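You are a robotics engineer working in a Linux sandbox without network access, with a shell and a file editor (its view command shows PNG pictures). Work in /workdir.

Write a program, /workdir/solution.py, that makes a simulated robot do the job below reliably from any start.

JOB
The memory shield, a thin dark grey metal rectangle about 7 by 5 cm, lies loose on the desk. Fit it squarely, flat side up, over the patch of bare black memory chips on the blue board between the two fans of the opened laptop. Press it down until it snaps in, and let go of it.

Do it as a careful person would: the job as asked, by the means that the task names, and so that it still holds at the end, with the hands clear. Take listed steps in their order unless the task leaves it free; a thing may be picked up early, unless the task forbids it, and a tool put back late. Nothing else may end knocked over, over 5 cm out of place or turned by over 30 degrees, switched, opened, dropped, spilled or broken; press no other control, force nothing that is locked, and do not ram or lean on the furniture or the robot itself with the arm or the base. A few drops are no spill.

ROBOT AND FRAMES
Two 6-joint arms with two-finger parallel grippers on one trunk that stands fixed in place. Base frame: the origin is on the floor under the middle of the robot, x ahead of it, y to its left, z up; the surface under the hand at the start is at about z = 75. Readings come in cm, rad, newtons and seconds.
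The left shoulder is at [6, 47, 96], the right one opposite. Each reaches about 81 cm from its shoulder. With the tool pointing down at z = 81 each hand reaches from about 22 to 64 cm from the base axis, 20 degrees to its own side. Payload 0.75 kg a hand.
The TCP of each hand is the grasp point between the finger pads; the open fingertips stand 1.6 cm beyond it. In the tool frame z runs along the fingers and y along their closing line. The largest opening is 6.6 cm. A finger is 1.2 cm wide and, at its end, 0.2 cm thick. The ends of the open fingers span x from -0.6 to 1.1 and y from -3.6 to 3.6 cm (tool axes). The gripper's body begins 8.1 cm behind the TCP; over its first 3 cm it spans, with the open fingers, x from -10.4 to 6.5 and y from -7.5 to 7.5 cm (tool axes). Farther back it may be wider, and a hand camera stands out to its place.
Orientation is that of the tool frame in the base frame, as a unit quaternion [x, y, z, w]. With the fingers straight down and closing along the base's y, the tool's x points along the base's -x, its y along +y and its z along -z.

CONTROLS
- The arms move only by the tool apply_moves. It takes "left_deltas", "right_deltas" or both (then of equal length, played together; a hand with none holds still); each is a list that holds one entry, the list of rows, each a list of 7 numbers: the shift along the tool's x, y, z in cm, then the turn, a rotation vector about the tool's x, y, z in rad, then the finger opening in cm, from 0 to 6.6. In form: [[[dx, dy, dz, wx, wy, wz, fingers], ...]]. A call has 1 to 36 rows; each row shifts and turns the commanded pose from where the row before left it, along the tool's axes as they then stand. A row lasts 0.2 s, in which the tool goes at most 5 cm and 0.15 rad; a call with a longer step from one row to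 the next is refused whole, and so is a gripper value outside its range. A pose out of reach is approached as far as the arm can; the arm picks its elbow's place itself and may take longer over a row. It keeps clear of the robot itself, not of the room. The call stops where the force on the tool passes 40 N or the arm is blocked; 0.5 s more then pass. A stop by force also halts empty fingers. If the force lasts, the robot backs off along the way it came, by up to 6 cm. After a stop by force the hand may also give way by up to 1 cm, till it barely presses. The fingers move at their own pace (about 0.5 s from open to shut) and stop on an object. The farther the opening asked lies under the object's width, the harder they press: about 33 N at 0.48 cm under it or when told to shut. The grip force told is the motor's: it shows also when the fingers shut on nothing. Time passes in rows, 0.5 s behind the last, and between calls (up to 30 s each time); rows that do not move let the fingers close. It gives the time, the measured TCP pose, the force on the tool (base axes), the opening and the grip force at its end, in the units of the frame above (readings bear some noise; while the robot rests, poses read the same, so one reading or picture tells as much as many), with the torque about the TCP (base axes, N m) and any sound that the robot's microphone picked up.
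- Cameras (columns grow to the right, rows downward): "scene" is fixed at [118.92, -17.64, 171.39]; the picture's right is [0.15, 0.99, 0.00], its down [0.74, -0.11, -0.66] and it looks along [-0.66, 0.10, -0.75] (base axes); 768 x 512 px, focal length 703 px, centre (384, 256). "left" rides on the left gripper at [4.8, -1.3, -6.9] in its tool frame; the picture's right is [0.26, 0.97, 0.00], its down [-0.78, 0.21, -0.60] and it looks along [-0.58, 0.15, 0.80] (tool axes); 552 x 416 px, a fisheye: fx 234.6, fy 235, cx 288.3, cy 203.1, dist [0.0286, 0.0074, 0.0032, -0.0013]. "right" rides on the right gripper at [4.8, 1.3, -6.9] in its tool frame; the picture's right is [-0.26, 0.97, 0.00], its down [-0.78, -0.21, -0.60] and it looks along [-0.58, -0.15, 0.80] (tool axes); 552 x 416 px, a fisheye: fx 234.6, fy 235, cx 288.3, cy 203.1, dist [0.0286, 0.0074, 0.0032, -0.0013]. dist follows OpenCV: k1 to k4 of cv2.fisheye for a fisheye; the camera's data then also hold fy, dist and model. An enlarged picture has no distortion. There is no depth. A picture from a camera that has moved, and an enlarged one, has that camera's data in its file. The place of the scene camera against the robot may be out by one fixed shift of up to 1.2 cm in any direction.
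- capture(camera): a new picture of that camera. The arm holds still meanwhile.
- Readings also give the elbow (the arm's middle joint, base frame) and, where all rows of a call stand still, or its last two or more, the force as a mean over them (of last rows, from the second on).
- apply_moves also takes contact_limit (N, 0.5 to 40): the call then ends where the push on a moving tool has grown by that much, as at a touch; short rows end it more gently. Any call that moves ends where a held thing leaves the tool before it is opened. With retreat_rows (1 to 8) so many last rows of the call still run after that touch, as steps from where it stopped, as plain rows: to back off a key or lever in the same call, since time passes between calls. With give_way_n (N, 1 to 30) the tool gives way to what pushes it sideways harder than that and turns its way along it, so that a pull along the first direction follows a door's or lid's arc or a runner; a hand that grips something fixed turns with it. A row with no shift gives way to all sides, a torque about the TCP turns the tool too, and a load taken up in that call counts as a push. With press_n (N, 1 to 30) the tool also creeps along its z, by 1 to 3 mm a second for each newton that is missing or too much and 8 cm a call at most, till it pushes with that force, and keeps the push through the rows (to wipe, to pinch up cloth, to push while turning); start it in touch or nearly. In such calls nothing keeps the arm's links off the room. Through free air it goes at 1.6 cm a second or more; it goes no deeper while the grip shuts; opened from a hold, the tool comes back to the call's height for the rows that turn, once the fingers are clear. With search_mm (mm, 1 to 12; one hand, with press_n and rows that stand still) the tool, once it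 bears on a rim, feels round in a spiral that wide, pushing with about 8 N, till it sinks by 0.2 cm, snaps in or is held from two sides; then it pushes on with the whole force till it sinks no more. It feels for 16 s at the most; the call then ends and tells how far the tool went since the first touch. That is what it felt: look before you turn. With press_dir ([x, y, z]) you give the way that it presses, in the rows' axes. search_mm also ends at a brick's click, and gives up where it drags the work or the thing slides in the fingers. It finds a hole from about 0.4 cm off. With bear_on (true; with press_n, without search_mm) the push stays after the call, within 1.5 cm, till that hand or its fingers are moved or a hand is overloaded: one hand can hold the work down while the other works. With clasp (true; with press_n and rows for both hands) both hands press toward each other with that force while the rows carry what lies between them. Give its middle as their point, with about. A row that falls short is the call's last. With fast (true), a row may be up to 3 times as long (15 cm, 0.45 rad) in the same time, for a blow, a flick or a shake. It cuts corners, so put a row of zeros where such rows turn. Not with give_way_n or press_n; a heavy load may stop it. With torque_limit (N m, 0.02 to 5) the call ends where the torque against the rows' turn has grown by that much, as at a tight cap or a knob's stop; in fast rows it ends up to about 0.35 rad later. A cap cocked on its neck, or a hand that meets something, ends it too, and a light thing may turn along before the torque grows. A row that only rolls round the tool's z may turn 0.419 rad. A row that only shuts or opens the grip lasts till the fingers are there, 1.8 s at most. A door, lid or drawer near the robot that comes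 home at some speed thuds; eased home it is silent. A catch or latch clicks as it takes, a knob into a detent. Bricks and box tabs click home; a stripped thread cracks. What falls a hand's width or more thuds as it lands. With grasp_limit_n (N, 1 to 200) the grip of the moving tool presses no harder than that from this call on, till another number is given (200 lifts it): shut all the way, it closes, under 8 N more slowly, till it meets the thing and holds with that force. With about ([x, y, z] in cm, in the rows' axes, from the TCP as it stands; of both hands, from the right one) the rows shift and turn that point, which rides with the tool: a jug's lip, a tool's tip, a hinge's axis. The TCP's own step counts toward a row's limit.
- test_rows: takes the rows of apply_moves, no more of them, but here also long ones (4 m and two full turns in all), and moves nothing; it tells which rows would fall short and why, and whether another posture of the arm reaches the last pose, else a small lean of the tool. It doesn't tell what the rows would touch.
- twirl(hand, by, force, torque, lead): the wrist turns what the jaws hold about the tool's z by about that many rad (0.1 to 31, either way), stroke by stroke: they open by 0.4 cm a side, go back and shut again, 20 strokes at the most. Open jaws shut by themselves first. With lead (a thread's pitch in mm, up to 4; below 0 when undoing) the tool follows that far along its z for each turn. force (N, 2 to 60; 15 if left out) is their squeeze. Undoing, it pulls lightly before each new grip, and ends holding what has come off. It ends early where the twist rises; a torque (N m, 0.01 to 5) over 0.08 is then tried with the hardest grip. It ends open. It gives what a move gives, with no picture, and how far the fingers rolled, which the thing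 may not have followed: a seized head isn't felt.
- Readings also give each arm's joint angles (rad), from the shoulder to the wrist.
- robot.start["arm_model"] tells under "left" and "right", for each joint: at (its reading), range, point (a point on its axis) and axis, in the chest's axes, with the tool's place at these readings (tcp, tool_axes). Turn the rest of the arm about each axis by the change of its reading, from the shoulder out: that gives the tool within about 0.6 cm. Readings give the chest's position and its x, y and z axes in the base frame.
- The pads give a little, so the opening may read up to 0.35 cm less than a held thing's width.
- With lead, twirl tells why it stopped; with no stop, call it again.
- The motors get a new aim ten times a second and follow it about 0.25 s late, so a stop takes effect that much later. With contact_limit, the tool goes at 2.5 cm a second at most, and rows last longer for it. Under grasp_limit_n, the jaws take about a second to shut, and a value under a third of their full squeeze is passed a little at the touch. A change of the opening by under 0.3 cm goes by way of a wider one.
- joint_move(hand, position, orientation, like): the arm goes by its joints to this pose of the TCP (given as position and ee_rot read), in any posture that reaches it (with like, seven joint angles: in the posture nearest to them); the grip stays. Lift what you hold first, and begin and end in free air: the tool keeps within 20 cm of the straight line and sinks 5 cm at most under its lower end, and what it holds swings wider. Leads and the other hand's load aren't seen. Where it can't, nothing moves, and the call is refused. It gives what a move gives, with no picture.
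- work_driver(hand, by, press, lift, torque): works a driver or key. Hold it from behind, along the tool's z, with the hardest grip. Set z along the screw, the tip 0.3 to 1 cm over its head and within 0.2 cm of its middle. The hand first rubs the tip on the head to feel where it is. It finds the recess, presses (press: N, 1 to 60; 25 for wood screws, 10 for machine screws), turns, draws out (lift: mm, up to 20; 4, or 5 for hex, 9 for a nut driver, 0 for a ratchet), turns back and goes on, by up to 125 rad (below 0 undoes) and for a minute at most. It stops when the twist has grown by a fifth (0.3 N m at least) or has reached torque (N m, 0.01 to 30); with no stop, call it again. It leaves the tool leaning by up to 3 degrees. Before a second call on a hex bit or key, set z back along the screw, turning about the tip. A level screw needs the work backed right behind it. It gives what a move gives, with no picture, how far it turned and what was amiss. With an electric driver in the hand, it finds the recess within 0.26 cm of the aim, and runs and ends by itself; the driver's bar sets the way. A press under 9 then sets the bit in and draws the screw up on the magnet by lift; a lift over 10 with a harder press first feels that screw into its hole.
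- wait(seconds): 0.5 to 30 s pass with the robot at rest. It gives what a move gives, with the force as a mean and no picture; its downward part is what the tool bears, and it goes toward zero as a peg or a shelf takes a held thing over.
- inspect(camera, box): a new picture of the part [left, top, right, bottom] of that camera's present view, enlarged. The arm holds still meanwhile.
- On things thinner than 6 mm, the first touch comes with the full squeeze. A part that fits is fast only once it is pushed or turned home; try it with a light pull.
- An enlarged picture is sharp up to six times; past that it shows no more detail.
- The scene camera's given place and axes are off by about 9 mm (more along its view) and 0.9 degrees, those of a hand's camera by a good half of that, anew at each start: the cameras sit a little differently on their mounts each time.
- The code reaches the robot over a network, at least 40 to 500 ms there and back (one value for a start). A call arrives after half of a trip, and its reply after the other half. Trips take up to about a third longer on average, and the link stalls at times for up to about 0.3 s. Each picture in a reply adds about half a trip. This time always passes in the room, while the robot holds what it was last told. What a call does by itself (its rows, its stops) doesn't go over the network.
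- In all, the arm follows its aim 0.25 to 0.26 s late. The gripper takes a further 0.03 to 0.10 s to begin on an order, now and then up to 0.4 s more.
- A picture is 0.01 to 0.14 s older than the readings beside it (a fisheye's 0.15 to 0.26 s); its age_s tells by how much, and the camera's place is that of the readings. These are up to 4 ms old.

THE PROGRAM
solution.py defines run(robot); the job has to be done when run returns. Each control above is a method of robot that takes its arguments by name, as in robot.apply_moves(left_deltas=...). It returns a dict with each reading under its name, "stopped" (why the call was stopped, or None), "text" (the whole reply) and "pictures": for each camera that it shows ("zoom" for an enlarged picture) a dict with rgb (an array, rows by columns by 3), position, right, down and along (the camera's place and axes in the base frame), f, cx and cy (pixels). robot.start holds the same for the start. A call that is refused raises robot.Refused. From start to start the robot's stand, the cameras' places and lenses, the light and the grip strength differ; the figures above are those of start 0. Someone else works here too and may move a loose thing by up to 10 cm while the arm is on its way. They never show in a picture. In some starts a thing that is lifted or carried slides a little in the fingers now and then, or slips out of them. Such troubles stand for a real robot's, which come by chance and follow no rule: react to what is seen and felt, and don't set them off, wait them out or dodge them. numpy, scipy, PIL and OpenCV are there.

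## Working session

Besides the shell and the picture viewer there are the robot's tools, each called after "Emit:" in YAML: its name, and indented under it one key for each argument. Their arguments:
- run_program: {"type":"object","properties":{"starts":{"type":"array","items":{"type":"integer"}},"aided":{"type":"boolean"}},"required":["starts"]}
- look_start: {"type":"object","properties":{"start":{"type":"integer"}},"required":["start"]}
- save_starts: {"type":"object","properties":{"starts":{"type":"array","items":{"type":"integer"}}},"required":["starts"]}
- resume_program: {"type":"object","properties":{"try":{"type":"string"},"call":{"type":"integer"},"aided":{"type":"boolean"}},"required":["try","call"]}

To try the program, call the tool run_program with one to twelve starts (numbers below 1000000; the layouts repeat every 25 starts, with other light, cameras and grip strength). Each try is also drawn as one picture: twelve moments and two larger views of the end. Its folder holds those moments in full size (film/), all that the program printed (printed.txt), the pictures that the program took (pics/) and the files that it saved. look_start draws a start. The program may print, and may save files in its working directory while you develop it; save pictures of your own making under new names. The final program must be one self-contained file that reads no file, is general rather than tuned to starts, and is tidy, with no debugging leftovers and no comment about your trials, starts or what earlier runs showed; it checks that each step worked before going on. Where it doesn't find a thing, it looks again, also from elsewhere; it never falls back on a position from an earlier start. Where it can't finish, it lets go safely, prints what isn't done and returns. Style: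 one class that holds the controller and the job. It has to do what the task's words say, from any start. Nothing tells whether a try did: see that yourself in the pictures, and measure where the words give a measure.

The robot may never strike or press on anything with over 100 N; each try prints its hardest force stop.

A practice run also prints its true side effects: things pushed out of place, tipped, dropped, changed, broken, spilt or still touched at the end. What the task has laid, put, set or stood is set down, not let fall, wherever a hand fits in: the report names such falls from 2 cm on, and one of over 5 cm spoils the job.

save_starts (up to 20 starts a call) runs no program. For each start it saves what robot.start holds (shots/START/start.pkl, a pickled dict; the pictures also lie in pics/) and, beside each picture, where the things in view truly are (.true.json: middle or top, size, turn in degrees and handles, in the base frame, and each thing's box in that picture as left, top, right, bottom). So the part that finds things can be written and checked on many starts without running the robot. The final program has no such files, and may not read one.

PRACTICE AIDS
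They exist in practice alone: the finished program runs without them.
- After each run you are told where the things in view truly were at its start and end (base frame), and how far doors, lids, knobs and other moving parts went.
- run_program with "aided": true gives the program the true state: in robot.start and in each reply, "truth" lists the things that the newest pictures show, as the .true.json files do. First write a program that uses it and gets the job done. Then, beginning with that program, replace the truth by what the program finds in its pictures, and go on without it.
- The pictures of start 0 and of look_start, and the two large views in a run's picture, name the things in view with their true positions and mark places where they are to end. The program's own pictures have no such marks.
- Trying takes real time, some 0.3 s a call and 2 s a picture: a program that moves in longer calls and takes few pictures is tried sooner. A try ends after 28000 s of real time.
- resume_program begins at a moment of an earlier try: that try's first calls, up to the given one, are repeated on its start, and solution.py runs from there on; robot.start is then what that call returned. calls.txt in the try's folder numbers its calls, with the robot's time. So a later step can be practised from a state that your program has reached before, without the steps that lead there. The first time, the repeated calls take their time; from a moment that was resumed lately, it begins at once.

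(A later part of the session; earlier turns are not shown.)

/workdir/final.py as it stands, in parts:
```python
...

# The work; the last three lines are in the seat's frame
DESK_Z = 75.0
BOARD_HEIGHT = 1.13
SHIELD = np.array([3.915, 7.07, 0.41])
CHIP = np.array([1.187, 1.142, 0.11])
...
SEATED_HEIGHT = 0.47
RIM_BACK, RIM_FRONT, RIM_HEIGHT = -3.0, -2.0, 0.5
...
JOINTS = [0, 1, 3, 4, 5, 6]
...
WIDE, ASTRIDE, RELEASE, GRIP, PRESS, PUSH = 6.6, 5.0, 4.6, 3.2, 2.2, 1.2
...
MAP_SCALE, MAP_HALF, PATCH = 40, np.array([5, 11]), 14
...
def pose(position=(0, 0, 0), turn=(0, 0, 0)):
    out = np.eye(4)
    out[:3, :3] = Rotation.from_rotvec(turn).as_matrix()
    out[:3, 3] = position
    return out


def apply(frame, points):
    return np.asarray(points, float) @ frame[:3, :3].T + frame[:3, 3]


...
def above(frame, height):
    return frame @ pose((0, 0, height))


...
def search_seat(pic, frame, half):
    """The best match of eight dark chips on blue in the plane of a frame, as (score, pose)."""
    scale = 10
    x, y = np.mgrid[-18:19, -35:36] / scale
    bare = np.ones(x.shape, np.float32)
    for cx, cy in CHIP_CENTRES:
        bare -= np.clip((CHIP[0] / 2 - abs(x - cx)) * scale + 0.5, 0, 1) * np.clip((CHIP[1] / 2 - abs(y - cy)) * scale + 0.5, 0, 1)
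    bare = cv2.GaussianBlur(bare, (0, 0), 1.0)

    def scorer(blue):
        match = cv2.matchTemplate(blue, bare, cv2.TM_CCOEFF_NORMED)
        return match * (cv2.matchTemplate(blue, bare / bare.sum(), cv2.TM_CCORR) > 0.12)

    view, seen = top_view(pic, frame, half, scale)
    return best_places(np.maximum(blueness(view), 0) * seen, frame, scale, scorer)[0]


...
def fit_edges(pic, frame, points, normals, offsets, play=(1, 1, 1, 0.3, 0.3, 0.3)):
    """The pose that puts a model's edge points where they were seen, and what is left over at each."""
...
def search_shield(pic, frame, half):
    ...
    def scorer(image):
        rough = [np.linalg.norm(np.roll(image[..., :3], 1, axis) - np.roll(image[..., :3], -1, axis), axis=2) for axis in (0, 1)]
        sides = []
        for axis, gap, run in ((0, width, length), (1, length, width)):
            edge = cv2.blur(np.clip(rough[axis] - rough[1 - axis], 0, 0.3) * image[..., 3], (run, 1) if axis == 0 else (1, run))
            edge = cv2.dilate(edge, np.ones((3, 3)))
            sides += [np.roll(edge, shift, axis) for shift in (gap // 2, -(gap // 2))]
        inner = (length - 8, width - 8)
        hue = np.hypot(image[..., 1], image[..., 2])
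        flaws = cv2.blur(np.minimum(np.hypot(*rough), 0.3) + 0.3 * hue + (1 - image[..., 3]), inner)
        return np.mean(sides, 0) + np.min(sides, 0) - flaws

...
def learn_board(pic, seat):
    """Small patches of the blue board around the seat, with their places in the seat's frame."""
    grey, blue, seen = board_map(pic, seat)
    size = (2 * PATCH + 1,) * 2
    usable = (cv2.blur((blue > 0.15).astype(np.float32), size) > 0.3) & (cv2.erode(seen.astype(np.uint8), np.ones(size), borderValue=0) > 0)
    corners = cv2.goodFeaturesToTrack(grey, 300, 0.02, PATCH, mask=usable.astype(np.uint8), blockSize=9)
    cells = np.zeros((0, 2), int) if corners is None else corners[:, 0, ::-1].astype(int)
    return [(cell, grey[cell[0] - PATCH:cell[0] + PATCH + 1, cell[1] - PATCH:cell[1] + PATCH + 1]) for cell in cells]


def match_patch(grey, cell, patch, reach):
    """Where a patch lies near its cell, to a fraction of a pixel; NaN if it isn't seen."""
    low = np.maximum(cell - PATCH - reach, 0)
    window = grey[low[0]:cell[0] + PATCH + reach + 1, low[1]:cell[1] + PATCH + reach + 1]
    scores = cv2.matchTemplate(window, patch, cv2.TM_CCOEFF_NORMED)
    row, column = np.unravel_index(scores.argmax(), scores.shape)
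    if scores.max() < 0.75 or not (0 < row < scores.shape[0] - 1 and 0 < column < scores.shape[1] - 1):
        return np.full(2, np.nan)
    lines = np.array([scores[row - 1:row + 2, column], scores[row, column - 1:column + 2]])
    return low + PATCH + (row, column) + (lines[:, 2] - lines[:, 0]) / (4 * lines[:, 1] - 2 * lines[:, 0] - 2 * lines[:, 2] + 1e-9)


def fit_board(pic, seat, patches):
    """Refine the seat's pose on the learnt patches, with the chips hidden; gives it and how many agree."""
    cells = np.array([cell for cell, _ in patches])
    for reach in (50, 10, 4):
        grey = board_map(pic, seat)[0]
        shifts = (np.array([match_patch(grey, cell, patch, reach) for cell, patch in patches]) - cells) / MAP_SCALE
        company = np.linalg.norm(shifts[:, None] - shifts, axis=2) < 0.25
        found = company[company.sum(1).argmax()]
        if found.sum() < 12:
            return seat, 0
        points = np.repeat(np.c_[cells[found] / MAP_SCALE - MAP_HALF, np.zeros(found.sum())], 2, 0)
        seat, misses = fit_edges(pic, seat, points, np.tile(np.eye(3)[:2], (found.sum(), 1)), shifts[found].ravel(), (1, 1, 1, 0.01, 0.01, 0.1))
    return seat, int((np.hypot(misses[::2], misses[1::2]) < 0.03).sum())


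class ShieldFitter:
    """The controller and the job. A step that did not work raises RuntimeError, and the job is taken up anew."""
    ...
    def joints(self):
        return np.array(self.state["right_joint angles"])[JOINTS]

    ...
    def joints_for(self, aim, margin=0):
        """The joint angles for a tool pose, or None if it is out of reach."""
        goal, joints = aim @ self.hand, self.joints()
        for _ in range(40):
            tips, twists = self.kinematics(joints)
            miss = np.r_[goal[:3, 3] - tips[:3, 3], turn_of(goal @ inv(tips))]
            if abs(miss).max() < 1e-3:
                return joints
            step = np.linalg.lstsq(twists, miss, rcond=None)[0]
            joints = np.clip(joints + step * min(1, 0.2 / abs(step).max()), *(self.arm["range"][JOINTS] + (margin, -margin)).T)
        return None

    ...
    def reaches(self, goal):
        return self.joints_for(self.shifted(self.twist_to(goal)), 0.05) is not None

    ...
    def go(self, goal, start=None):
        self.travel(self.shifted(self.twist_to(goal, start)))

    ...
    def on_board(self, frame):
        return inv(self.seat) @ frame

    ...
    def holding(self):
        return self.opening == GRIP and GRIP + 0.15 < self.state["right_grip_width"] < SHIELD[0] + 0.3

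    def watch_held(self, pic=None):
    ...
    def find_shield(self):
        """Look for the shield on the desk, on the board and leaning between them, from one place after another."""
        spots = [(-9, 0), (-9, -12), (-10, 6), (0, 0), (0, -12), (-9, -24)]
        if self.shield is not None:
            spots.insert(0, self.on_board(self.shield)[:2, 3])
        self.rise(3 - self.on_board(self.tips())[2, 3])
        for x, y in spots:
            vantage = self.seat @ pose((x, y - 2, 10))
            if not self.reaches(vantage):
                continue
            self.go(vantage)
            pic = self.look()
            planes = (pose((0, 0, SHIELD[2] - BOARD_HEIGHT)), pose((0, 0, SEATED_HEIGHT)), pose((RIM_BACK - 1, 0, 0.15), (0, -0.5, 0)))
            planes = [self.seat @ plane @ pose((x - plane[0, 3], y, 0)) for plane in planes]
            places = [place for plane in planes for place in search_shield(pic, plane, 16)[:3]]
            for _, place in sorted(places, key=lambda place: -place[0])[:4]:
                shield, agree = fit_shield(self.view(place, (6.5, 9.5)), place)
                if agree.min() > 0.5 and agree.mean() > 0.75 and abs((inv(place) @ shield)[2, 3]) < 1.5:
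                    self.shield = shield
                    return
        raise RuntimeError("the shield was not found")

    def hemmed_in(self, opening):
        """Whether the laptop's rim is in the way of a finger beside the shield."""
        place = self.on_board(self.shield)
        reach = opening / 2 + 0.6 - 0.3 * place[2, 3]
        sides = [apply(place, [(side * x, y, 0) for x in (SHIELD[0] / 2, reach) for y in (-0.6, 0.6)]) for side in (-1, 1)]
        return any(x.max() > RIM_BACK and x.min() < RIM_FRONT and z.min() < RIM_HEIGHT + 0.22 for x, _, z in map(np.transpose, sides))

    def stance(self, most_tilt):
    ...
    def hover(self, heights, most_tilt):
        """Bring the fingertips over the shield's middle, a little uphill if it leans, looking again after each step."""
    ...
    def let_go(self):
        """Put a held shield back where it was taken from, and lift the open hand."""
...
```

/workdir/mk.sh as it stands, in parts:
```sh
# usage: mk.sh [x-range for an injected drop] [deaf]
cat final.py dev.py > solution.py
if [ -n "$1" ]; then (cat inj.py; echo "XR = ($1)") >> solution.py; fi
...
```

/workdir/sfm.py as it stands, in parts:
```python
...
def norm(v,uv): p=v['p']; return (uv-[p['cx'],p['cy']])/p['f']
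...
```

```bash
cd /workdir && sed -n '/== pick/,/== press/p' runs/029_start1/printed.txt | grep -vE 'fit_board|fit_shield|search_|fit_seat' | cut -c1-140 | sed -n '33,48p;93,135p'; grep -l "left the tool" runs/*/printed.txt | tr '\n' ' '
```

```text
   t53.9 n2 lag [-0.06 -0.23 -0.67] at [30.41, -2.45, 77.64] F [-5.4, -8.6, 5.0] w 3.17 0.0 
   t54.9 n2 lag [-0.06 -0.25 -0.68] at [30.41, -2.43, 77.41] F [-6.3, -9.2, 4.3] w 3.17 0.1 
   t55.8 n2 lag [-0.09 -0.25 -0.75] at [30.44, -2.43, 77.23] F [-6.2, -9.8, 5.8] w 3.16 0.1 
   t56.8 n2 lag [-0.16 -0.32 -0.96] at [30.51, -2.36, 77.19] F [-5.4, -9.7, 7.8] w 3.16 0.1 
   t57.8 n2 lag [-0.19 -0.37 -1.2 ] at [30.54, -2.31, 77.18] F [-8.5, -13.8, 11.2] w 3.16 0.1 
   t58.8 n2 lag [-0.2  -0.45 -1.46] at [30.55, -2.23, 77.2] F [-6.7, -13.2, 14.3] w 3.17 0.1 
   t59.7 n2 lag [-0.26 -0.55 -1.68] at [30.61, -2.13, 77.17] F [-7.4, -14.0, 16.7] w 3.17 0.0 
   t60.5 n1 lag [-0.24 -0.54 -0.73] at [30.59, -2.14, 77.21] F [-6.1, -10.9, 3.8] w 3.17 0.1 
   t61.9 n3 lag [-0.18 -0.54 -0.74] at [30.53, -2.14, 77.22] F [-6.4, -7.7, 3.3] w 4.58 0.1 
   t63.2 n4 lag [0.23 0.2  1.52] at [30.93, -1.39, 80.11] F [2.6, 6.1, -9.4] w 4.58 0.1 
   t64.6 n3 lag [0.23 0.11 1.39] at [30.93, -1.3, 80.24] F [3.6, 6.0, -6.7] w 6.55 0.1 
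== find_board
   t66.6 n7 lag [ 0.14 -0.33 -0.62] at [39.11, -0.86, 83.75] F [-13.5, -16.1, 0.9] w 6.55 0.0 
      TRUE [-8.3 -0.7 -0.9] -91.0 tilt 0 laptop [46.9, -2.0, 76.1]
  seat [39.03 -0.65 76.6 ][-0.3  0.2 -2.2] tips [0.1  0.41 5.6 ][ 2.3 -1.4 -0. ] 225 droop [-1.51 -1.23  0.  ]
== find_shield
      TRUE [-1.7 -0.2  0.6] -89.0 tilt 10 laptop [46.9, -2.0, 76.1]
  seat [38.96 -0.69 76.63][-0.2  0.2 -2.2] tips [0.04 0.57 5.91][ 2.1 -1.2  0.2] 225 droop [-1.51 -1.23  0.  ]
== find_shield
   t111.2 n15 lag [ 0.16 -0.07 -0.92] at [30.85, -4.13, 87.87] F [-5.1, -8.6, 0.5] w 6.62 0.1 
      TRUE [-1.7 -0.2  0.6] -89.0 tilt 10 laptop [46.9, -2.0, 76.1]
      TRUE [-1.7 -0.2  0.6] -89.0 tilt 10 laptop [46.9, -2.0, 76.1]
   t118.4 n7 lag [ 0.25 -0.2  -0.82] at [36.81, -1.44, 83.17] F [-12.6, -16.0, 1.2] w 6.62 0.0 
      TRUE [-1.7 -0.2  0.6] -89.0 tilt 10 laptop [46.9, -2.0, 76.1]
      TRUE [-1.7 -0.2  0.6] -89.0 tilt 10 laptop [46.9, -2.0, 76.1]
  shield/seat [-1.66 -0.22  0.9 ][1.  9.7 1.4] tips/shield [-0.98  0.05  4.27][-1.5 -9.9 -0.3] tipz 5.27
== pick
   t120.9 n3 lag [ 0.21 -0.19 -0.82] at [36.85, -1.45, 83.17] F [-8.2, -9.9, 1.6] w 5.03 0.0 
   t122.3 n4 lag [ 0.22 -0.17 -0.84] at [37.14, -1.46, 81.13] F [-15.3, -16.2, 1.9] w 5.03 0.1 
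      TRUE [-1.7 -0.2  0.6] -89.0 tilt 10 laptop [46.9, -2.0, 76.1]
      TRUE [-1.7 -0.2  0.6] -89.0 tilt 10 laptop [46.9, -2.0, 76.1]
  shield/seat [-1.62 -0.24  0.85][0.8 9.6 1.4] tips/shield [-0.72 -0.01  2.23][0.2 0.4 0.1] tipz 3.16
   t124.8 n4 lag [ 0.21 -0.11 -0.84] at [37.35, -1.46, 79.83] F [-12.8, -15.5, 3.0] w 5.03 0.0 
      TRUE [-1.7 -0.2  0.6] -89.0 tilt 10 laptop [46.9, -2.0, 76.1]
      TRUE [-1.7 -0.2  0.6] -89.0 tilt 10 laptop [46.9, -2.0, 76.1]
  shield/seat [-1.71 -0.29  0.88][0.8 9.6 1.3] tips/shield [-0.31  0.    0.98][-0.3  0.6 -0. ] tipz 1.91
   t127.1 n3 lag [ 0.17 -0.02 -0.87] at [37.41, -1.52, 79.16] F [-10.7, -12.5, 4.8] w 5.03 0.1 
      TRUE [-1.7 -0.2  0.6] -89.0 tilt 10 laptop [46.9, -2.0, 76.1]
      TRUE [-1.7 -0.2  0.6] -89.0 tilt 10 laptop [46.9, -2.0, 76.1]
  shield/seat [-1.64 -0.22  0.82][0.9 9.4 1.3] tips/shield [-0.13 -0.09  0.35][-0.6  0.4 -0.1] tipz 1.18
== touch_down
   t129.1 n2 lag [ 0.15 -0.06 -0.83] at [37.43, -1.48, 78.87] F [-9.1, -10.9, 4.7] w 5.03 0.0 
   t130.1 n2 lag [ 0.14 -0.06 -0.93] at [37.44, -1.48, 78.73] F [-10.4, -12.7, 4.9] w 5.03 0.1 
   t131.1 n2 lag [ 0.11 -0.08 -0.93] at [37.47, -1.46, 78.48] F [-10.3, -12.3, 5.3] w 5.02 0.0 
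   t132.0 n2 lag [ 0.02 -0.17 -1.18] at [37.56, -1.37, 78.48] F [-4.2, -5.9, 6.6] w 5.01 0.1 
   t133.0 n2 lag [-0.02 -0.2  -1.42] at [37.6, -1.34, 78.47] F [-6.2, -9.4, 9.4] w 5.01 0.1 
   t134.0 n2 lag [-0.03 -0.23 -1.68] at [37.61, -1.31, 78.48] F [-10.5, -14.1, 11.5] w 4.98 0.1 
   t134.9 n2 lag [-0.06 -0.28 -1.91] at [37.64, -1.26, 78.47] F [-12.7, -14.6, 13.1] w 4.97 0.0 
   t135.7 n1 lag [-0.15 -0.42 -1.35] at [37.64, -1.24, 78.46] F [-7.3, -9.6, 5.9] w 4.98 0.0 
      TRUE [-1.7 -0.2  0.6] -89.0 tilt 10 laptop [46.9, -2.0, 76.1]
  shield/seat [-1.63 -0.24  0.83][0.9 9.3 1.3] tips/shield [ 0.2   0.22 -0.32][-0.1 -0.1 -0.1] tipz 0.49
   t137.5 n3 lag [-0.15 -0.38 -1.24] at [37.64, -1.28, 78.35] F [7.1, 6.8, 7.8] w 3.85 19.4 
   t140.1 n10 lag [ 0.03 -0.11 -0.87] at [37.46, -1.55, 80.28] F [-9.8, -12.3, 3.0] w 3.85 19.6 
      TRUE [-1.6 -0.5  2.5] -89.0 tilt 7 laptop [46.9, -2.0, 76.1]
  shield/seat [-1.57 -0.54  2.75][0.4 6.5 1.2] tips/shield [-0.04  0.2  -0.46][-0.2  3.  -0. ] tipz 2.3
  hand corr [0.35 0.25 1.35][122.  122.   10.7]
== lay
   t143.1 n11 lag [-0.09 -0.19 -1.19] at [39.01, -0.98, 80.44] F [3.1, 3.5, 5.6] w 3.85 19.2 
      TRUE [0.1 0.1 2.7] -90.0 tilt 1 laptop [46.9, -2.0, 76.1]
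runs/018_start21/printed.txt runs/018_start23/printed.txt runs/019_start1/printed.txt runs/019_start3/printed.txt runs/020_start4/printed.txt runs/021_start1/printed.txt runs/022_start4/printed.txt runs/023_start6/printed.txt runs/026_start1/printed.txt runs/029_start1/printed.txt 
```

```bash
cd /workdir && grep -hE ' w 3\.(8|9)[0-9]* ' runs/02[3-9]*/printed.txt | sed -E 's/.* w [0-9.]+ ([0-9.]+).*/\1/' | sort -n | awk '{a[NR]=$1} END {print NR, a[1],a[2],a[3],a[5],a[10],a[20],a[int(NR/2)],a[NR]}'
python3 - <<'EOF'
s = open('final.py').read()
def sub(old, new):
    global s
    assert s.count(old) == 1, (s.count(old), old)
    s = s.replace(old, new)
sub('''        return self.opening == GRIP and GRIP + 0.15 < self.state["right_grip_width"] < SHIELD[0] + 0.3
''', '''        width, force = self.state["right_grip_width"], self.state["right_finger_force"]
        return self.opening == GRIP and GRIP + 0.15 < width < SHIELD[0] + 0.3 and force > 3
''')
sub('''        bare -= np.clip((CHIP[0] / 2 - abs(x - cx)) * scale + 0.5, 0, 1) * np.clip((CHIP[1] / 2 - abs(y - cy)) * scale + 0.5, 0, 1)
''', '''        inside = np.stack([CHIP[0] / 2 - abs(x - cx), CHIP[1] / 2 - abs(y - cy)])
        bare -= np.clip(inside * scale + 0.5, 0, 1).prod(0)
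''')
sub('''        rough = [np.linalg.norm(np.roll(image[..., :3], 1, axis) - np.roll(image[..., :3], -1, axis), axis=2) for axis in (0, 1)]
''', '''        colours, inside = image[..., :3], image[..., 3]
        rough = [np.linalg.norm(np.roll(colours, 1, axis) - np.roll(colours, -1, axis), axis=2) for axis in (0, 1)]
''')
sub('''            edge = cv2.blur(np.clip(rough[axis] - rough[1 - axis], 0, 0.3) * image[..., 3], (run, 1) if axis == 0 else (1, run))
''', '''            edge = cv2.blur(np.clip(rough[axis] - rough[1 - axis], 0, 0.3) * inside, (1, run) if axis else (run, 1))
''')
sub('0.3 * hue + (1 - image[..., 3]), inner)', '0.3 * hue + (1 - inside), inner)')
sub('''    usable = (cv2.blur((blue > 0.15).astype(np.float32), size) > 0.3) & (cv2.erode(seen.astype(np.uint8), np.ones(size), borderValue=0) > 0)
''', '''    usable = cv2.blur((blue > 0.15).astype(np.float32), size) > 0.3
    usable &= cv2.erode(seen.astype(np.uint8), np.ones(size), borderValue=0) > 0
''')
sub('''    lines = np.array([scores[row - 1:row + 2, column], scores[row, column - 1:column + 2]])
    return low + PATCH + (row, column) + (lines[:, 2] - lines[:, 0]) / (4 * lines[:, 1] - 2 * lines[:, 0] - 2 * lines[:, 2] + 1e-9)
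''', '''    before, peak, after = np.stack([scores[row - 1:row + 2, column], scores[row, column - 1:column + 2]], 1)
    return low + PATCH + (row, column) + (after - before) / (4 * peak - 2 * before - 2 * after + 1e-9)
''')
sub('''        seat, misses = fit_edges(pic, seat, points, np.tile(np.eye(3)[:2], (found.sum(), 1)), shifts[found].ravel(), (1, 1, 1, 0.01, 0.01, 0.1))
''', '''        normals = np.tile(np.eye(3)[:2], (found.sum(), 1))
        seat, misses = fit_edges(pic, seat, points, normals, shifts[found].ravel(), (1, 1, 1, 0.01, 0.01, 0.1))
''')
sub('''            joints = np.clip(joints + step * min(1, 0.2 / abs(step).max()), *(self.arm["range"][JOINTS] + (margin, -margin)).T)
''', '''            joints = np.clip(joints + step * min(1, 0.2 / abs(step).max()), low + margin, high - margin)
''')
sub('''        goal, joints = aim @ self.hand, self.joints()
''', '''        goal, joints = aim @ self.hand, self.joints()
        low, high = self.arm["range"][JOINTS].T
''')
sub('''            planes = (pose((0, 0, SHIELD[2] - BOARD_HEIGHT)), pose((0, 0, SEATED_HEIGHT)), pose((RIM_BACK - 1, 0, 0.15), (0, -0.5, 0)))
            planes = [self.seat @ plane @ pose((x - plane[0, 3], y, 0)) for plane in planes]
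''', '''            planes = [self.seat @ plane @ pose((x - plane[0, 3], y, 0)) for plane in (on_desk, on_board, leaning)]
''')
sub('''        spots = [(-9, 0), (-9, -12), (-10, 6), (0, 0), (0, -12), (-9, -24)]
''', '''        on_desk, on_board = pose((0, 0, SHIELD[2] - BOARD_HEIGHT)), pose((0, 0, SEATED_HEIGHT))
        leaning = pose((RIM_BACK - 1, 0, 0.15), (0, -0.5, 0))
        spots = [(-9, 0), (-9, -12), (-10, 6), (0, 0), (0, -12), (-9, -24)]
''')
sub('''        sides = [apply(place, [(side * x, y, 0) for x in (SHIELD[0] / 2, reach) for y in (-0.6, 0.6)]) for side in (-1, 1)]
        return any(x.max() > RIM_BACK and x.min() < RIM_FRONT and z.min() < RIM_HEIGHT + 0.22 for x, _, z in map(np.transpose, sides))
''', '''        room = np.array([(x, y, 0) for x in (SHIELD[0] / 2, reach) for y in (-0.6, 0.6)])
        sides = [apply(place, room * side).T for side in (-1, 1)]
        return any(x.max() > RIM_BACK and x.min() < RIM_FRONT and z.min() < RIM_HEIGHT + 0.22 for x, _, z in sides)
''')
sub('# The work; the last three lines are in the seat\'s frame', '# The desk, the shield, and the board with the laptop\'s rim beside it')
open('final.py', 'w').write(s)
EOF
awk 'length>125 {print FNR": "length}' final.py; sed -n '/^class/,$p' final.py | sed -n '/# Job/,$p' | head -60
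```

```text
351 15.2 15.2 15.3 15.3 15.5 15.7 17.9 21.3
    # Job

    def park_left(self):
        start = self.tool("left")
        end = pose(np.array([28, 30, max(start[2, 3], 100)]) - start[:3, 3]) @ start
        self.state = self.robot.apply_moves(left_deltas=[rows_through([start, *line(start, end, 4)], WIDE)])

    def find_seat(self):
        """Look for the chips from where the scene camera shows them, then from all over the desk."""
        desk = pose((45, 0, DESK_Z + BOARD_HEIGHT))
        guess = search_seat(self.robot.capture(camera="scene")["pictures"]["scene"], desk, 25)[1]
        for spot in (guess[:2, 3], *product((45, 33), (-5, -20, 10))):
            frame = pose((*spot, desk[2, 3]))
            if self.reaches(above(frame, 7)):
                self.go(above(frame, 7))
                pic = self.look()
                found = max((search_seat(pic, above(frame, level), 14) for level in (-1, 1)), key=lambda found: found[0])[1]
                seat, agree = fit_seat(self.view(found, (5, 8)), found)
                if agree > 0.6:
                    self.seat = seat
                    return
        raise RuntimeError("the memory chips were not found")

    def find_board(self):
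        """Learn the board around the chips, which the shield will hide, and the hand's droop against it."""
        if self.patches and self.shield is not None:
            self.go(above(self.seat, 3.5))
            with suppress(RuntimeError):
                self.watch_board()
                return
            self.rise(6)
        self.find_seat()
        for height, size in ((4.5, (7, 10)), (2.5, (10, 13))):
            self.go(above(self.seat, height))
            pic = self.watch_seat(size)
        self.patches = learn_board(pic, self.seat)
        tilt = np.cross(self.seat[:3, 2], (0, 0, 1))
        self.seat, self.droop = self.righted(self.seat, tilt), self.droop + tilt

    def find_shield(self):
        """Look for the shield on the desk, on the board and leaning between them, from one place after another."""
        on_desk, on_board = pose((0, 0, SHIELD[2] - BOARD_HEIGHT)), pose((0, 0, SEATED_HEIGHT))
        leaning = pose((RIM_BACK - 1, 0, 0.15), (0, -0.5, 0))
        spots = [(-9, 0), (-9, -12), (-10, 6), (0, 0), (0, -12), (-9, -24)]
        if self.shield is not None:
            spots.insert(0, self.on_board(self.shield)[:2, 3])
        self.rise(3 - self.on_board(self.tips())[2, 3])
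        for x, y in spots:
            vantage = self.seat @ pose((x, y - 2, 10))
            if not self.reaches(vantage):
                continue
            self.go(vantage)
            pic = self.look()
            planes = [self.seat @ plane @ pose((x - plane[0, 3], y, 0)) for plane in (on_desk, on_board, leaning)]
            places = [place for plane in planes for place in search_shield(pic, plane, 16)[:3]]
            for _, place in sorted(places, key=lambda place: -place[0])[:4]:
                shield, agree = fit_shield(self.view(place, (6.5, 9.5)), place)
                if agree.min() > 0.5 and agree.mean() > 0.75 and abs((inv(place) @ shield)[2, 3]) < 1.5:
                    self.shield = shield
                    return
```

```bash
cd /workdir && cat > inj2.py <<'EOF'


def inject(robot):
    rng = np.random.default_rng(int(abs(sum(robot.start['left_position']) * 100)))
    lay = ShieldFitter.lay
    hand0 = ShieldFitter(robot).hand
    def moving(self):
        ShieldFitter.lay = lay
        old = self.spot
        here = self.on_board(old)
        while True:
            a, r, yaw = rng.uniform(0, 2 * np.pi), rng.uniform(7, 10), rng.uniform(-0.4, 0.4)
            x, y = here[0, 3] + r * np.cos(a), here[1, 3] + r * np.sin(a)
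            if x > -6.5: continue
            new = self.seat @ pose((x, y, here[2, 3]), (0, 0, yaw))
            if new[0, 3] > 24 and self.reaches(new) and self.reaches(above(new, 2.5)): break
        print('INJECT move to', round(x, 2), round(y, 2), round(yaw, 2), new[:3, 3].round(1))
        self.spot = new
        self.let_go()
        self.go(above(old, 8))
        self.hand, self.tips_known, self.shield = hand0, False, old
        self.hover((4.5,), 0)
    ShieldFitter.lay = moving
EOF
cat final.py dev.py inj2.py > solution.py; python3 -c "import solution"
```

```text
(no output)
```

Emit:
run_program:
  starts: [5,6,7,8,9,10,11,13]
  aided: true

```text
start 5: the program ran to its end; ended at 170 s after 105 calls; force stops 0; side effects: none; picture: runs/030_start5/film.png
truly, at the start (base frame, cm): opened laptop middle [51.9, -2.0, 76.1], turned 90.0 degrees; right laptop fan middle [45.0, 10.7, 76.4], turned to -0.0 degrees (shut 0.0, open 360.0); memory shield middle [35.0, -2.0, 75.2], turned -90.0 degrees; left laptop fan middle [45.1, -10.8, 76.4], turned to -0.0 degrees (shut 0.0, open 360.0); wireless card middle [49.1, -11.7, 76.2], turned 90.0 degrees; laptop battery middle [39.7, -39.4, 75.3], turned -166.0 degrees; opened laptop's lid middle [52.0, -2.0, 75.2], turned to -0.0 degrees (shut 0.0, open 130.0); drive's plug middle [44.7, -47.1, 75.4], turned -180.0 degrees; touchpad module middle [58.8, -0.1, 76.0], turned 90.0 degrees; drive lead middle [55.1, -47.2, 75.4]; adapter's barrel plug middle [50.4, -53.1, 78.5], turned 0.0 degrees; USB cable middle [58.7, -47.2, 76.8]; grey parts tray middle [69.4, -34.5, 75.9], turned -90.0 degrees; adapter lead middle [39.6, -58.7, 78.5]; USB plug middle [69.7, -41.6, 75.3], turned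 -8.0 degrees; portable hard drive middle [68.5, -46.4, 76.1], turned -91.0 degrees
truly, at the end (base frame, cm): opened laptop middle [51.9, -2.0, 76.1], turned 90.0 degrees; left laptop fan middle [45.1, -10.8, 76.4], turned to 0.0 degrees (shut 0.0, open 360.0); memory shield middle [43.7, -1.0, 76.3], turned -89.0 degrees; wireless card middle [49.1, -11.7, 76.2], turned 90.0 degrees; opened laptop's lid middle [52.0, -2.0, 75.2], turned to -0.0 degrees (shut 0.0, open 130.0); right laptop fan middle [45.0, 10.7, 76.4], turned to 0.0 degrees (shut 0.0, open 360.0); tiny screw middle [55.3, 4.3, 75.9], turned 90.0 degrees; touchpad module middle [58.9, -0.1, 76.0], turned 90.0 degrees; laptop battery middle [39.7, -39.4, 75.3], turned -166.0 degrees; precision screwdriver middle [75.0, -6.5, 75.9], turned -90.0 degrees; drive's plug middle [44.7, -47.1, 75.4], turned -180.0 degrees; screwdriver's swivel cap middle [75.0, 0.8, 75.9], turned to -0.0 degrees (shut 0.0, open 360.0); grey parts tray middle [69.4, -34.5, 75.9], turned -90.0 degrees; drive lead middle [55.1, -47.2, 75.4]; USB cable middle [58.7, -47.2, 76.8]
truly, parts that move: right laptop fan turns from 0 (shut) to 360 (open) degrees: -0 at the start, -0 to -0 on the way, 0 at the end; left laptop fan turns from 0 (shut) to 360 (open) degrees: -0 at the start, -0 to -0 on the way, 0 at the end; opened laptop's lid turns from 0 (shut) to 130 (open) degrees: -0 at the start, -0 to -0 on the way, -0 at the end; screwdriver's swivel cap turns from 0 (shut) to 360 (open) degrees: -0 at the start, -0 to -0 on the way, -0 at the end
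                                                                                                                                                                                                                                                                                                                                                                                                                                                                                                                                                                                                                                                                                                                                                                                                                                                                                                                                                                                                                                                                                                                                                                                                                                                                                                                                                                                                                                                                                                                                                                                                                                                                                                                                                                                                                                                                                                                                                                                                                                                                                                                                                                                                                                                                                                                                                                                                                                                                                                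                                                                                                end

start 6: the program ran to its end; ended at 143 s after 107 calls; force stops 0; side effects: none; picture: runs/030_start6/film.png
truly, at the start (base frame, cm): opened laptop middle [56.9, -7.0, 76.1], turned 90.0 degrees; laptop battery middle [44.7, -44.4, 75.3], turned -166.0 degrees; left laptop fan middle [50.1, -15.8, 76.4], turned to -0.0 degrees (shut 0.0, open 360.0); wireless card middle [54.1, -16.7, 76.2], turned 90.0 degrees; drive's plug middle [49.7, -52.1, 75.4], turned -180.0 degrees; right laptop fan middle [50.0, 5.7, 76.4], turned to -0.0 degrees (shut 0.0, open 360.0); memory shield middle [40.0, -7.0, 75.2], turned -90.0 degrees; drive lead middle [60.1, -52.2, 75.4]; opened laptop's lid middle [57.0, -7.0, 75.2], turned to -0.0 degrees (shut 0.0, open 130.0); adapter's barrel plug middle [55.3, -58.1, 78.5], turned 0.0 degrees; USB cable middle [63.7, -52.3, 76.8]; grey parts tray middle [74.4, -39.5, 75.9], turned -90.0 degrees; adapter lead middle [44.6, -63.7, 78.5]; touchpad module middle [63.8, -5.1, 76.0], turned 90.0 degrees; USB plug middle [74.7, -46.6, 75.3], turned -8.0 degrees; portable hard drive middle [73.5, -51.4, 76.1], turned -91.0 degrees
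truly, at the end (base frame, cm): opened laptop middle [56.9, -7.0, 76.1], turned 90.0 degrees; left laptop fan middle [50.1, -15.8, 76.4], turned to -0.0 degrees (shut 0.0, open 360.0); memory shield middle [48.7, -6.0, 76.3], turned -90.0 degrees; wireless card middle [54.1, -16.7, 76.2], turned 90.0 degrees; opened laptop's lid middle [57.0, -7.0, 75.2], turned to -0.0 degrees (shut 0.0, open 130.0); right laptop fan middle [50.0, 5.7, 76.4], turned to -0.0 degrees (shut 0.0, open 360.0); tiny screw middle [60.3, -0.7, 75.9], turned 90.0 degrees; touchpad module middle [63.8, -5.1, 76.0], turned 90.0 degrees; laptop battery middle [44.7, -44.4, 75.3], turned -166.0 degrees; precision screwdriver middle [80.0, -11.5, 75.9], turned -90.0 degrees; drive's plug middle [49.7, -52.1, 75.4], turned -180.0 degrees; screwdriver's swivel cap middle [80.0, -4.3, 75.9], turned to -0.0 degrees (shut 0.0, open 360.0); grey parts tray middle [74.4, -39.5, 75.9], turned -90.0 degrees; drive lead middle [60.1, -52.2, 75.4]; USB cable middle [63.7, -52.3, 76.8]
truly, parts that move: left laptop fan turns from 0 (shut) to 360 (open) degrees: -0 at the start, -0 to -0 on the way, -0 at the end; right laptop fan turns from 0 (shut) to 360 (open) degrees: -0 at the start, -0 to -0 on the way, -0 at the end; opened laptop's lid turns from 0 (shut) to 130 (open) degrees: -0 at the start, -0 to -0 on the way, -0 at the end; old laptop lid turns from 0 (shut) to 125 (open) degrees: -0 at the start, -0 to -0 on the way, -0 at the end; screwdriver's swivel cap turns from 0 (shut) to 360 (open) degrees: -0 at the start, -0 to -0 on the way, -0 at the end
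                                                                                                                                                                                                                                                                                                                                                                                                                                                                                                                                                                                                                                                                                                                                                                                                                                                                                                                                                                                                                                                                                                                                                                                                                                                                                                                                                                                                                                                                                                                                                                                                                                                                                                                                                                                                                                                                                                                                                                                                                                                                                                                                                                                                                                                                                                                                                                                                                                                                                                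                                                                                                end

start 7: the program ran to its end; ended at 163 s after 119 calls; force stops 0; side effects: none; picture: runs/030_start7/film.png
truly, at the start (base frame, cm): opened laptop middle [46.9, -2.0, 76.1], turned 90.0 degrees; left laptop fan middle [40.1, -10.8, 76.4], turned to -0.0 degrees (shut 0.0, open 360.0); wireless card middle [44.1, -11.7, 76.2], turned 90.0 degrees; opened laptop's lid middle [47.0, -2.0, 75.2], turned to -0.0 degrees (shut 0.0, open 130.0); memory shield middle [30.0, -2.0, 75.2], turned -90.0 degrees; right laptop fan middle [40.0, 10.7, 76.4], turned to -0.0 degrees (shut 0.0, open 360.0); touchpad module middle [53.8, -0.1, 76.0], turned 90.0 degrees; laptop battery middle [34.7, -39.4, 75.3], turned -166.0 degrees; grey parts tray middle [64.4, -34.5, 75.9], turned -90.0 degrees; drive's plug middle [39.7, -47.1, 75.4], turned -180.0 degrees; precision screwdriver middle [70.0, -6.5, 75.9], turned -90.0 degrees; drive lead middle [50.1, -47.2, 75.4]; USB cable middle [53.7, -47.2, 76.8]; screwdriver's swivel cap middle [70.0, 0.8, 75.9], turned to -0.0 degrees (shut 0.0, open 360.0); USB plug middle [64.7, -41.6, 75.3], turned -8.0 degrees; adapter's barrel plug middle [45.3, -53.1, 78.5], turned 0.0 degrees
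truly, at the end (base frame, cm): opened laptop middle [46.9, -2.0, 76.1], turned 90.0 degrees; left laptop fan middle [40.1, -10.8, 76.4], turned to -0.0 degrees (shut 0.0, open 360.0); memory shield middle [38.7, -1.0, 76.3], turned -90.0 degrees; wireless card middle [44.1, -11.7, 76.2], turned 90.0 degrees; opened laptop's lid middle [47.0, -2.0, 75.2], turned to -0.0 degrees (shut 0.0, open 130.0); right laptop fan middle [40.0, 10.7, 76.4], turned to -0.0 degrees (shut 0.0, open 360.0); tiny screw middle [50.3, 4.3, 75.9], turned 90.0 degrees; touchpad module middle [53.9, -0.1, 76.0], turned 90.0 degrees; laptop battery middle [34.7, -39.4, 75.3], turned -166.0 degrees; precision screwdriver middle [70.0, -6.5, 75.9], turned -90.0 degrees; drive's plug middle [39.7, -47.1, 75.4], turned -180.0 degrees; screwdriver's swivel cap middle [70.0, 0.8, 75.9], turned to -0.0 degrees (shut 0.0, open 360.0); grey parts tray middle [64.4, -34.5, 75.9], turned -90.0 degrees; drive lead middle [50.1, -47.2, 75.4]; USB cable middle [53.7, -47.2, 76.8]
truly, parts that move: left laptop fan turns from 0 (shut) to 360 (open) degrees: -0 at the start, -0 to -0 on the way, -0 at the end; opened laptop's lid turns from 0 (shut) to 130 (open) degrees: -0 at the start, -0 to -0 on the way, -0 at the end; right laptop fan turns from 0 (shut) to 360 (open) degrees: -0 at the start, -0 to -0 on the way, -0 at the end; screwdriver's swivel cap turns from 0 (shut) to 360 (open) degrees: -0 at the start, -0 to -0 on the way, -0 at the end; tweezers leaf turns from 0 (shut) to 4 (open) degrees: -0 at the start, -0 to -0 on the way, -0 at the end
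                                                                                                                                                                                                                                                                                                                                                                                                                                                                                                                                                                                                                                                                                                                                                                                                                                                                                                                                                                                                                                                                                                                                                                                                                                                                                                                                                                                                                                                                                                                                                                                                                                                                                                                                                                                                                                                                                                                                                                                                                                                                                                                                                                                                                                                                                                                                                                                                                                                                                                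                                                                                                end

start 8: the program ran to its end; ended at 179 s after 105 calls; force stops 0; side effects: none; picture: runs/030_start8/film.png
truly, at the start (base frame, cm): opened laptop middle [51.9, -2.0, 76.1], turned 90.0 degrees; right laptop fan middle [45.0, 10.7, 76.4], turned to -0.0 degrees (shut 0.0, open 360.0); left laptop fan middle [45.1, -10.8, 76.4], turned to -0.0 degrees (shut 0.0, open 360.0); memory shield middle [35.0, -2.0, 75.2], turned -90.0 degrees; wireless card middle [49.1, -11.7, 76.2], turned 90.0 degrees; opened laptop's lid middle [52.0, -2.0, 75.2], turned to -0.0 degrees (shut 0.0, open 130.0); laptop battery middle [39.7, -39.4, 75.3], turned -166.0 degrees; touchpad module middle [58.8, -0.1, 76.0], turned 90.0 degrees; drive's plug middle [44.7, -47.1, 75.4], turned -180.0 degrees; drive lead middle [55.1, -47.2, 75.4]; USB cable middle [58.7, -47.2, 76.8]; adapter's barrel plug middle [50.3, -53.1, 78.5], turned 0.0 degrees; grey parts tray middle [69.4, -34.5, 75.9], turned -90.0 degrees
truly, at the end (base frame, cm): opened laptop middle [51.9, -2.0, 76.1], turned 90.0 degrees; left laptop fan middle [45.1, -10.8, 76.4], turned to -0.0 degrees (shut 0.0, open 360.0); memory shield middle [43.7, -1.0, 76.3], turned -90.0 degrees; wireless card middle [49.1, -11.7, 76.2], turned 90.0 degrees; opened laptop's lid middle [52.0, -2.0, 75.2], turned to -0.0 degrees (shut 0.0, open 130.0); right laptop fan middle [45.0, 10.7, 76.4], turned to -0.0 degrees (shut 0.0, open 360.0); tiny screw middle [55.3, 4.3, 75.9], turned 90.0 degrees; touchpad module middle [58.9, -0.1, 76.0], turned 90.0 degrees; laptop battery middle [39.7, -39.4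, 75.3], turned -166.0 degrees; precision screwdriver middle [75.0, -6.5, 75.9], turned -90.0 degrees; drive's plug middle [44.7, -47.1, 75.4], turned -180.0 degrees; screwdriver's swivel cap middle [75.0, 0.7, 75.9], turned to -0.0 degrees (shut 0.0, open 360.0); grey parts tray middle [69.4, -34.5, 75.9], turned -90.0 degrees; drive lead middle [55.1, -47.2, 75.4]
truly, parts that move: right laptop fan turns from 0 (shut) to 360 (open) degrees: -0 at the start, -0 to -0 on the way, -0 at the end; left laptop fan turns from 0 (shut) to 360 (open) degrees: -0 at the start, -0 to -0 on the way, -0 at the end; opened laptop's lid turns from 0 (shut) to 130 (open) degrees: -0 at the start, -0 to -0 on the way, -0 at the end; screwdriver's swivel cap turns from 0 (shut) to 360 (open) degrees: -0 at the start, -0 to -0 on the way, -0 at the end
                                                                                                                                                                                                                                                                                                                                                                                                                                                                                                                                                                                                                                                                                                                                                                                                                                                                                                                                                                                                                                                                                                                                                                                                                                                                                                                                                                                                                                                                                                                                                                                                          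                                                                                                                                                                                                                                                                                                                                                                                                                                                                                                                                                                                                                                                                                                                                                                                                                                                                                                                                                                                      end

start 9: the program ran to its end; ended at 144 s after 108 calls; force stops 0; side effects: none; picture: runs/030_start9/film.png
truly, at the start (base frame, cm): opened laptop middle [56.9, -7.0, 76.1], turned 90.0 degrees; right laptop fan middle [50.0, 5.7, 76.4], turned to -0.0 degrees (shut 0.0, open 360.0); left laptop fan middle [50.1, -15.8, 76.4], turned to -0.0 degrees (shut 0.0, open 360.0); wireless card middle [54.1, -16.7, 76.2], turned 90.0 degrees; laptop battery middle [44.7, -44.4, 75.3], turned -166.0 degrees; memory shield middle [40.0, -7.0, 75.2], turned -90.0 degrees; opened laptop's lid middle [57.0, -7.0, 75.2], turned to -0.0 degrees (shut 0.0, open 130.0); drive's plug middle [49.7, -52.1, 75.4], turned -180.0 degrees; touchpad module middle [63.8, -5.1, 76.0], turned 90.0 degrees; drive lead middle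 [60.1, -52.2, 75.4]; USB cable middle [63.7, -52.3, 76.8]; adapter's barrel plug middle [55.3, -58.1, 78.5], turned 0.0 degrees; grey parts tray middle [74.4, -39.5, 75.9], turned -90.0 degrees; adapter lead middle [44.6, -63.7, 78.5]; USB plug middle [74.7, -46.6, 75.3], turned -8.0 degrees; portable hard drive middle [73.5, -51.4, 76.1], turned -91.0 degrees
truly, at the end (base frame, cm): opened laptop middle [56.9, -7.0, 76.1], turned 90.0 degrees; left laptop fan middle [50.1, -15.8, 76.4], turned to -0.0 degrees (shut 0.0, open 360.0); memory shield middle [48.7, -6.0, 76.3], turned -90.0 degrees; wireless card middle [54.1, -16.7, 76.2], turned 90.0 degrees; opened laptop's lid middle [57.0, -7.0, 75.2], turned to -0.0 degrees (shut 0.0, open 130.0); right laptop fan middle [50.0, 5.7, 76.4], turned to -0.0 degrees (shut 0.0, open 360.0); tiny screw middle [60.3, -0.7, 75.9], turned 90.0 degrees; touchpad module middle [63.8, -5.1, 76.0], turned 90.0 degrees; laptop battery middle [44.7, -44.4, 75.3], turned -166.0 degrees; precision screwdriver middle [80.0, -11.5, 75.9], turned -90.0 degrees; drive's plug middle [49.7, -52.1, 75.4], turned -180.0 degrees; screwdriver's swivel cap middle [80.0, -4.3, 75.9], turned to -0.0 degrees (shut 0.0, open 360.0); grey parts tray middle [74.4, -39.5, 75.9], turned -90.0 degrees; drive lead middle [60.1, -52.2, 75.4]
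truly, parts that move: right laptop fan turns from 0 (shut) to 360 (open) degrees: -0 at the start, -0 to -0 on the way, -0 at the end; left laptop fan turns from 0 (shut) to 360 (open) degrees: -0 at the start, -0 to -0 on the way, -0 at the end; opened laptop's lid turns from 0 (shut) to 130 (open) degrees: -0 at the start, -0 to -0 on the way, -0 at the end; screwdriver's swivel cap turns from 0 (shut) to 360 (open) degrees: -0 at the start, -0 to -0 on the way, -0 at the end; tweezers leaf turns from 0 (shut) to 4 (open) degrees: -0 at the start, -0 to -0 on the way, -0 at the end
                                                                                                                                                                                                                                                                                                                                                                                                                                                                                                                                                                                                                                                                                                                                                                                                                                                                                                                                                                                                                                                                                                                                                                                                                                                                                                                                                                                                                                                                                                                                                                                                                                                                                                                                                                                                                                                                               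                                                                                                                                                                                                                                                                                                                                                                                                                                                                                                                                                                                                                                                                                                                 end

start 10: the program ran to its end; ended at 312 s after 167 calls; force stops 0; side effects: none; picture: runs/030_start10/film.png
truly, at the start (base frame, cm): opened laptop middle [46.9, -2.0, 76.1], turned 90.0 degrees; right laptop fan middle [40.0, 10.7, 76.4], turned to -0.0 degrees (shut 0.0, open 360.0); left laptop fan middle [40.1, -10.8, 76.4], turned to -0.0 degrees (shut 0.0, open 360.0); wireless card middle [44.1, -11.7, 76.2], turned 90.0 degrees; memory shield middle [30.0, -2.0, 75.2], turned -90.0 degrees; opened laptop's lid middle [47.0, -2.0, 75.2], turned to -0.0 degrees (shut 0.0, open 130.0); touchpad module middle [53.8, -0.1, 76.0], turned 90.0 degrees; laptop battery middle [34.7, -39.4, 75.3], turned -166.0 degrees; drive's plug middle [39.7, -47.1, 75.4], turned -180.0 degrees; drive lead middle [50.1, -47.2, 75.4]; grey parts tray middle [64.4, -34.5, 75.9], turned -90.0 degrees; USB cable middle [53.7, -47.2, 76.8]; adapter's barrel plug middle [45.3, -53.1, 78.5], turned 0.0 degrees; hinge cover middle [67.3, 18.5, 75.3], turned -85.0 degrees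; USB plug middle [64.7, -41.6, 75.3], turned -8.0 degrees; precision screwdriver middle [70.0, -6.5, 75.9], turned -90.0 degrees
truly, at the end (base frame, cm): opened laptop middle [46.9, -2.0, 76.1], turned 90.0 degrees; memory shield middle [32.4, 6.9, 75.2], turned -91.0 degrees; left laptop fan middle [40.1, -10.8, 76.4], turned to -0.0 degrees (shut 0.0, open 360.0); right laptop fan middle [40.0, 10.7, 76.4], turned to -0.0 degrees (shut 0.0, open 360.0); wireless card middle [44.1, -11.7, 76.2], turned 90.0 degrees; opened laptop's lid middle [47.0, -2.0, 75.2], turned to -0.0 degrees (shut 0.0, open 130.0); touchpad module middle [53.8, -0.1, 76.0], turned 90.0 degrees; laptop battery middle [34.7, -39.4, 75.3], turned -166.0 degrees
truly, parts that move: right laptop fan turns from 0 (shut) to 360 (open) degrees: -0 at the start, -0 to -0 on the way, -0 at the end; left laptop fan turns from 0 (shut) to 360 (open) degrees: -0 at the start, -0 to -0 on the way, -0 at the end; opened laptop's lid turns from 0 (shut) to 130 (open) degrees: -0 at the start, -0 to -0 on the way, -0 at the end
                                                                                                                                                                                                                                                                                                                                                                                                                                                                                                                                                                                                                                                                                                                                                                                                                                                                                                                                                                                                                                                                                                                                                                                                                                                                                                                              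                                                                                                                                                                                                                                                                                                                                                                                                                                                                                                                                                                                                                                                                                                                                                                                                                                                                                                                                                                                                                                                                                                                                                                                                                                                                  end

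start 11: the program ran to its end; ended at 162 s after 116 calls; force stops 0; side effects: none; picture: runs/030_start11/film.png
truly, at the start (base frame, cm): opened laptop middle [51.9, -2.0, 76.1], turned 90.0 degrees; left laptop fan middle [45.1, -10.8, 76.4], turned to -0.0 degrees (shut 0.0, open 360.0); right laptop fan middle [45.0, 10.7, 76.4], turned to -0.0 degrees (shut 0.0, open 360.0); memory shield middle [35.0, -2.0, 75.2], turned -90.0 degrees; wireless card middle [49.1, -11.7, 76.2], turned 90.0 degrees; opened laptop's lid middle [52.0, -2.0, 75.2], turned to -0.0 degrees (shut 0.0, open 130.0); laptop battery middle [39.7, -39.4, 75.3], turned -166.0 degrees; touchpad module middle [58.8, -0.1, 76.0], turned 90.0 degrees; drive's plug middle [44.7, -47.1, 75.4], turned -180.0 degrees
truly, at the end (base frame, cm): opened laptop middle [51.9, -2.0, 76.1], turned 90.0 degrees; left laptop fan middle [45.1, -10.8, 76.4], turned to 0.0 degrees (shut 0.0, open 360.0); memory shield middle [43.7, -1.0, 76.3], turned -90.0 degrees; wireless card middle [49.1, -11.7, 76.2], turned 90.0 degrees; opened laptop's lid middle [52.0, -2.0, 75.2], turned to -0.0 degrees (shut 0.0, open 130.0); right laptop fan middle [45.0, 10.7, 76.4], turned to 0.0 degrees (shut 0.0, open 360.0); tiny screw middle [55.3, 4.3, 75.9], turned 90.0 degrees; touchpad module middle [58.9, -0.1, 76.0], turned 90.0 degrees; laptop battery middle [39.7, -39.4, 75.3], turned -166.0 degrees; precision screwdriver middle [75.0, -6.5, 75.9], turned -90.0 degrees; drive's plug middle [44.7, -47.1, 75.4], turned -180.0 degrees; screwdriver's swivel cap middle [75.0, 0.8, 75.9], turned to -0.0 degrees (shut 0.0, open 360.0); grey parts tray middle [69.4, -34.5, 75.9], turned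 -90.0 degrees; drive lead middle [55.1, -47.2, 75.4]; USB cable middle [58.7, -47.2, 76.8]
truly, parts that move: left laptop fan turns from 0 (shut) to 360 (open) degrees: -0 at the start, -0 to -0 on the way, 0 at the end; right laptop fan turns from 0 (shut) to 360 (open) degrees: -0 at the start, -0 to -0 on the way, 0 at the end; opened laptop's lid turns from 0 (shut) to 130 (open) degrees: -0 at the start, -0 to -0 on the way, -0 at the end; screwdriver's swivel cap turns from 0 (shut) to 360 (open) degrees: -0 at the start, -0 to -0 on the way, -0 at the end
                                                                                                                                                                                                                                                                                                                                                                                                                                                                                                                                                                                                                                                                                                                                                                                                                                                                                                                                                                                                                                                                                                                                                                                                                                                                                                                                                                                                                                                                                                                                                                                                                                                                                                                                                                                                                                                                                                 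                                                                                                                                                                                                                                                                                                                                                                                                                                                                                                                                                                                                                                                                                               end

start 13: the program ran to its end; ended at 175 s after 124 calls; force stops 0; side effects: none; picture: runs/030_start13/film.png
truly, at the start (base frame, cm): opened laptop middle [51.9, -2.0, 76.1], turned 90.0 degrees; left laptop fan middle [45.1, -10.8, 76.4], turned to -0.0 degrees (shut 0.0, open 360.0); wireless card middle [49.1, -11.7, 76.2], turned 90.0 degrees; right laptop fan middle [45.0, 10.7, 76.4], turned to -0.0 degrees (shut 0.0, open 360.0); memory shield middle [35.0, -2.0, 75.2], turned -90.0 degrees; opened laptop's lid middle [52.0, -2.0, 75.2], turned to -0.0 degrees (shut 0.0, open 130.0); laptop battery middle [39.7, -39.4, 75.3], turned -166.0 degrees; touchpad module middle [58.8, -0.1, 76.0], turned 90.0 degrees; drive's plug middle [44.7, -47.1, 75.4], turned -180.0 degrees; grey parts tray middle [69.4, -34.5, 75.9], turned -90.0 degrees; drive lead middle [55.1, -47.2, 75.4]; USB cable middle [58.7, -47.2, 76.8]; adapter's barrel plug middle [50.3, -53.1, 78.5], turned 0.0 degrees; precision screwdriver middle [75.0, -6.5, 75.9], turned -90.0 degrees; USB plug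 middle [69.7, -41.6, 75.3], turned -8.0 degrees; screwdriver's swivel cap middle [75.0, 0.7, 75.9], turned to -0.0 degrees (shut 0.0, open 360.0)
truly, at the end (base frame, cm): opened laptop middle [51.9, -2.0, 76.1], turned 90.0 degrees; left laptop fan middle [45.1, -10.8, 76.4], turned to -0.0 degrees (shut 0.0, open 360.0); memory shield middle [43.7, -1.0, 76.3], turned -90.0 degrees; wireless card middle [49.1, -11.7, 76.2], turned 90.0 degrees; opened laptop's lid middle [52.0, -2.0, 75.2], turned to -0.0 degrees (shut 0.0, open 130.0); right laptop fan middle [45.0, 10.7, 76.4], turned to -0.0 degrees (shut 0.0, open 360.0); tiny screw middle [55.3, 4.3, 75.9], turned 90.0 degrees; touchpad module middle [58.9, -0.1, 76.0], turned 90.0 degrees; laptop battery middle [39.7, -39.4, 75.3], turned -166.0 degrees; precision screwdriver middle [75.0, -6.5, 75.9], turned -90.0 degrees; drive's plug middle [44.7, -47.1, 75.4], turned -180.0 degrees; screwdriver's swivel cap middle [75.0, 0.7, 75.9], turned to -0.0 degrees (shut 0.0, open 360.0); grey parts tray middle [69.4, -34.5, 75.9], turned -90.0 degrees; drive lead middle [55.1, -47.2, 75.4]; USB cable middle [58.7, -47.2, 76.8]
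truly, parts that move: left laptop fan turns from 0 (shut) to 360 (open) degrees: -0 at the start, -0 to -0 on the way, -0 at the end; right laptop fan turns from 0 (shut) to 360 (open) degrees: -0 at the start, -0 to -0 on the way, -0 at the end; opened laptop's lid turns from 0 (shut) to 130 (open) degrees: -0 at the start, -0 to -0 on the way, -0 at the end; screwdriver's swivel cap turns from 0 (shut) to 360 (open) degrees: -0 at the start, -0 to -0 on the way, -0 at the end; tweezers leaf turns from 0 (shut) to 4 (open) degrees: -0 at the start, -0 to -0 on the way, -0 at the end
                                                                                                                                                                                                                                                                                                                                                                                                                                                                                                                                                                                                                                                                                                                                                                                                                                                                                                                                                                                                                                                                                                                                                                                                                                                                                                                                                                                                                                                                                                                                                                                                                                                                                                                                                                                                                                                                               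                                                                                                                                                                                                                                                                                                                                                                                                                                                                                                                                                                                                                                                                                                                 end
```

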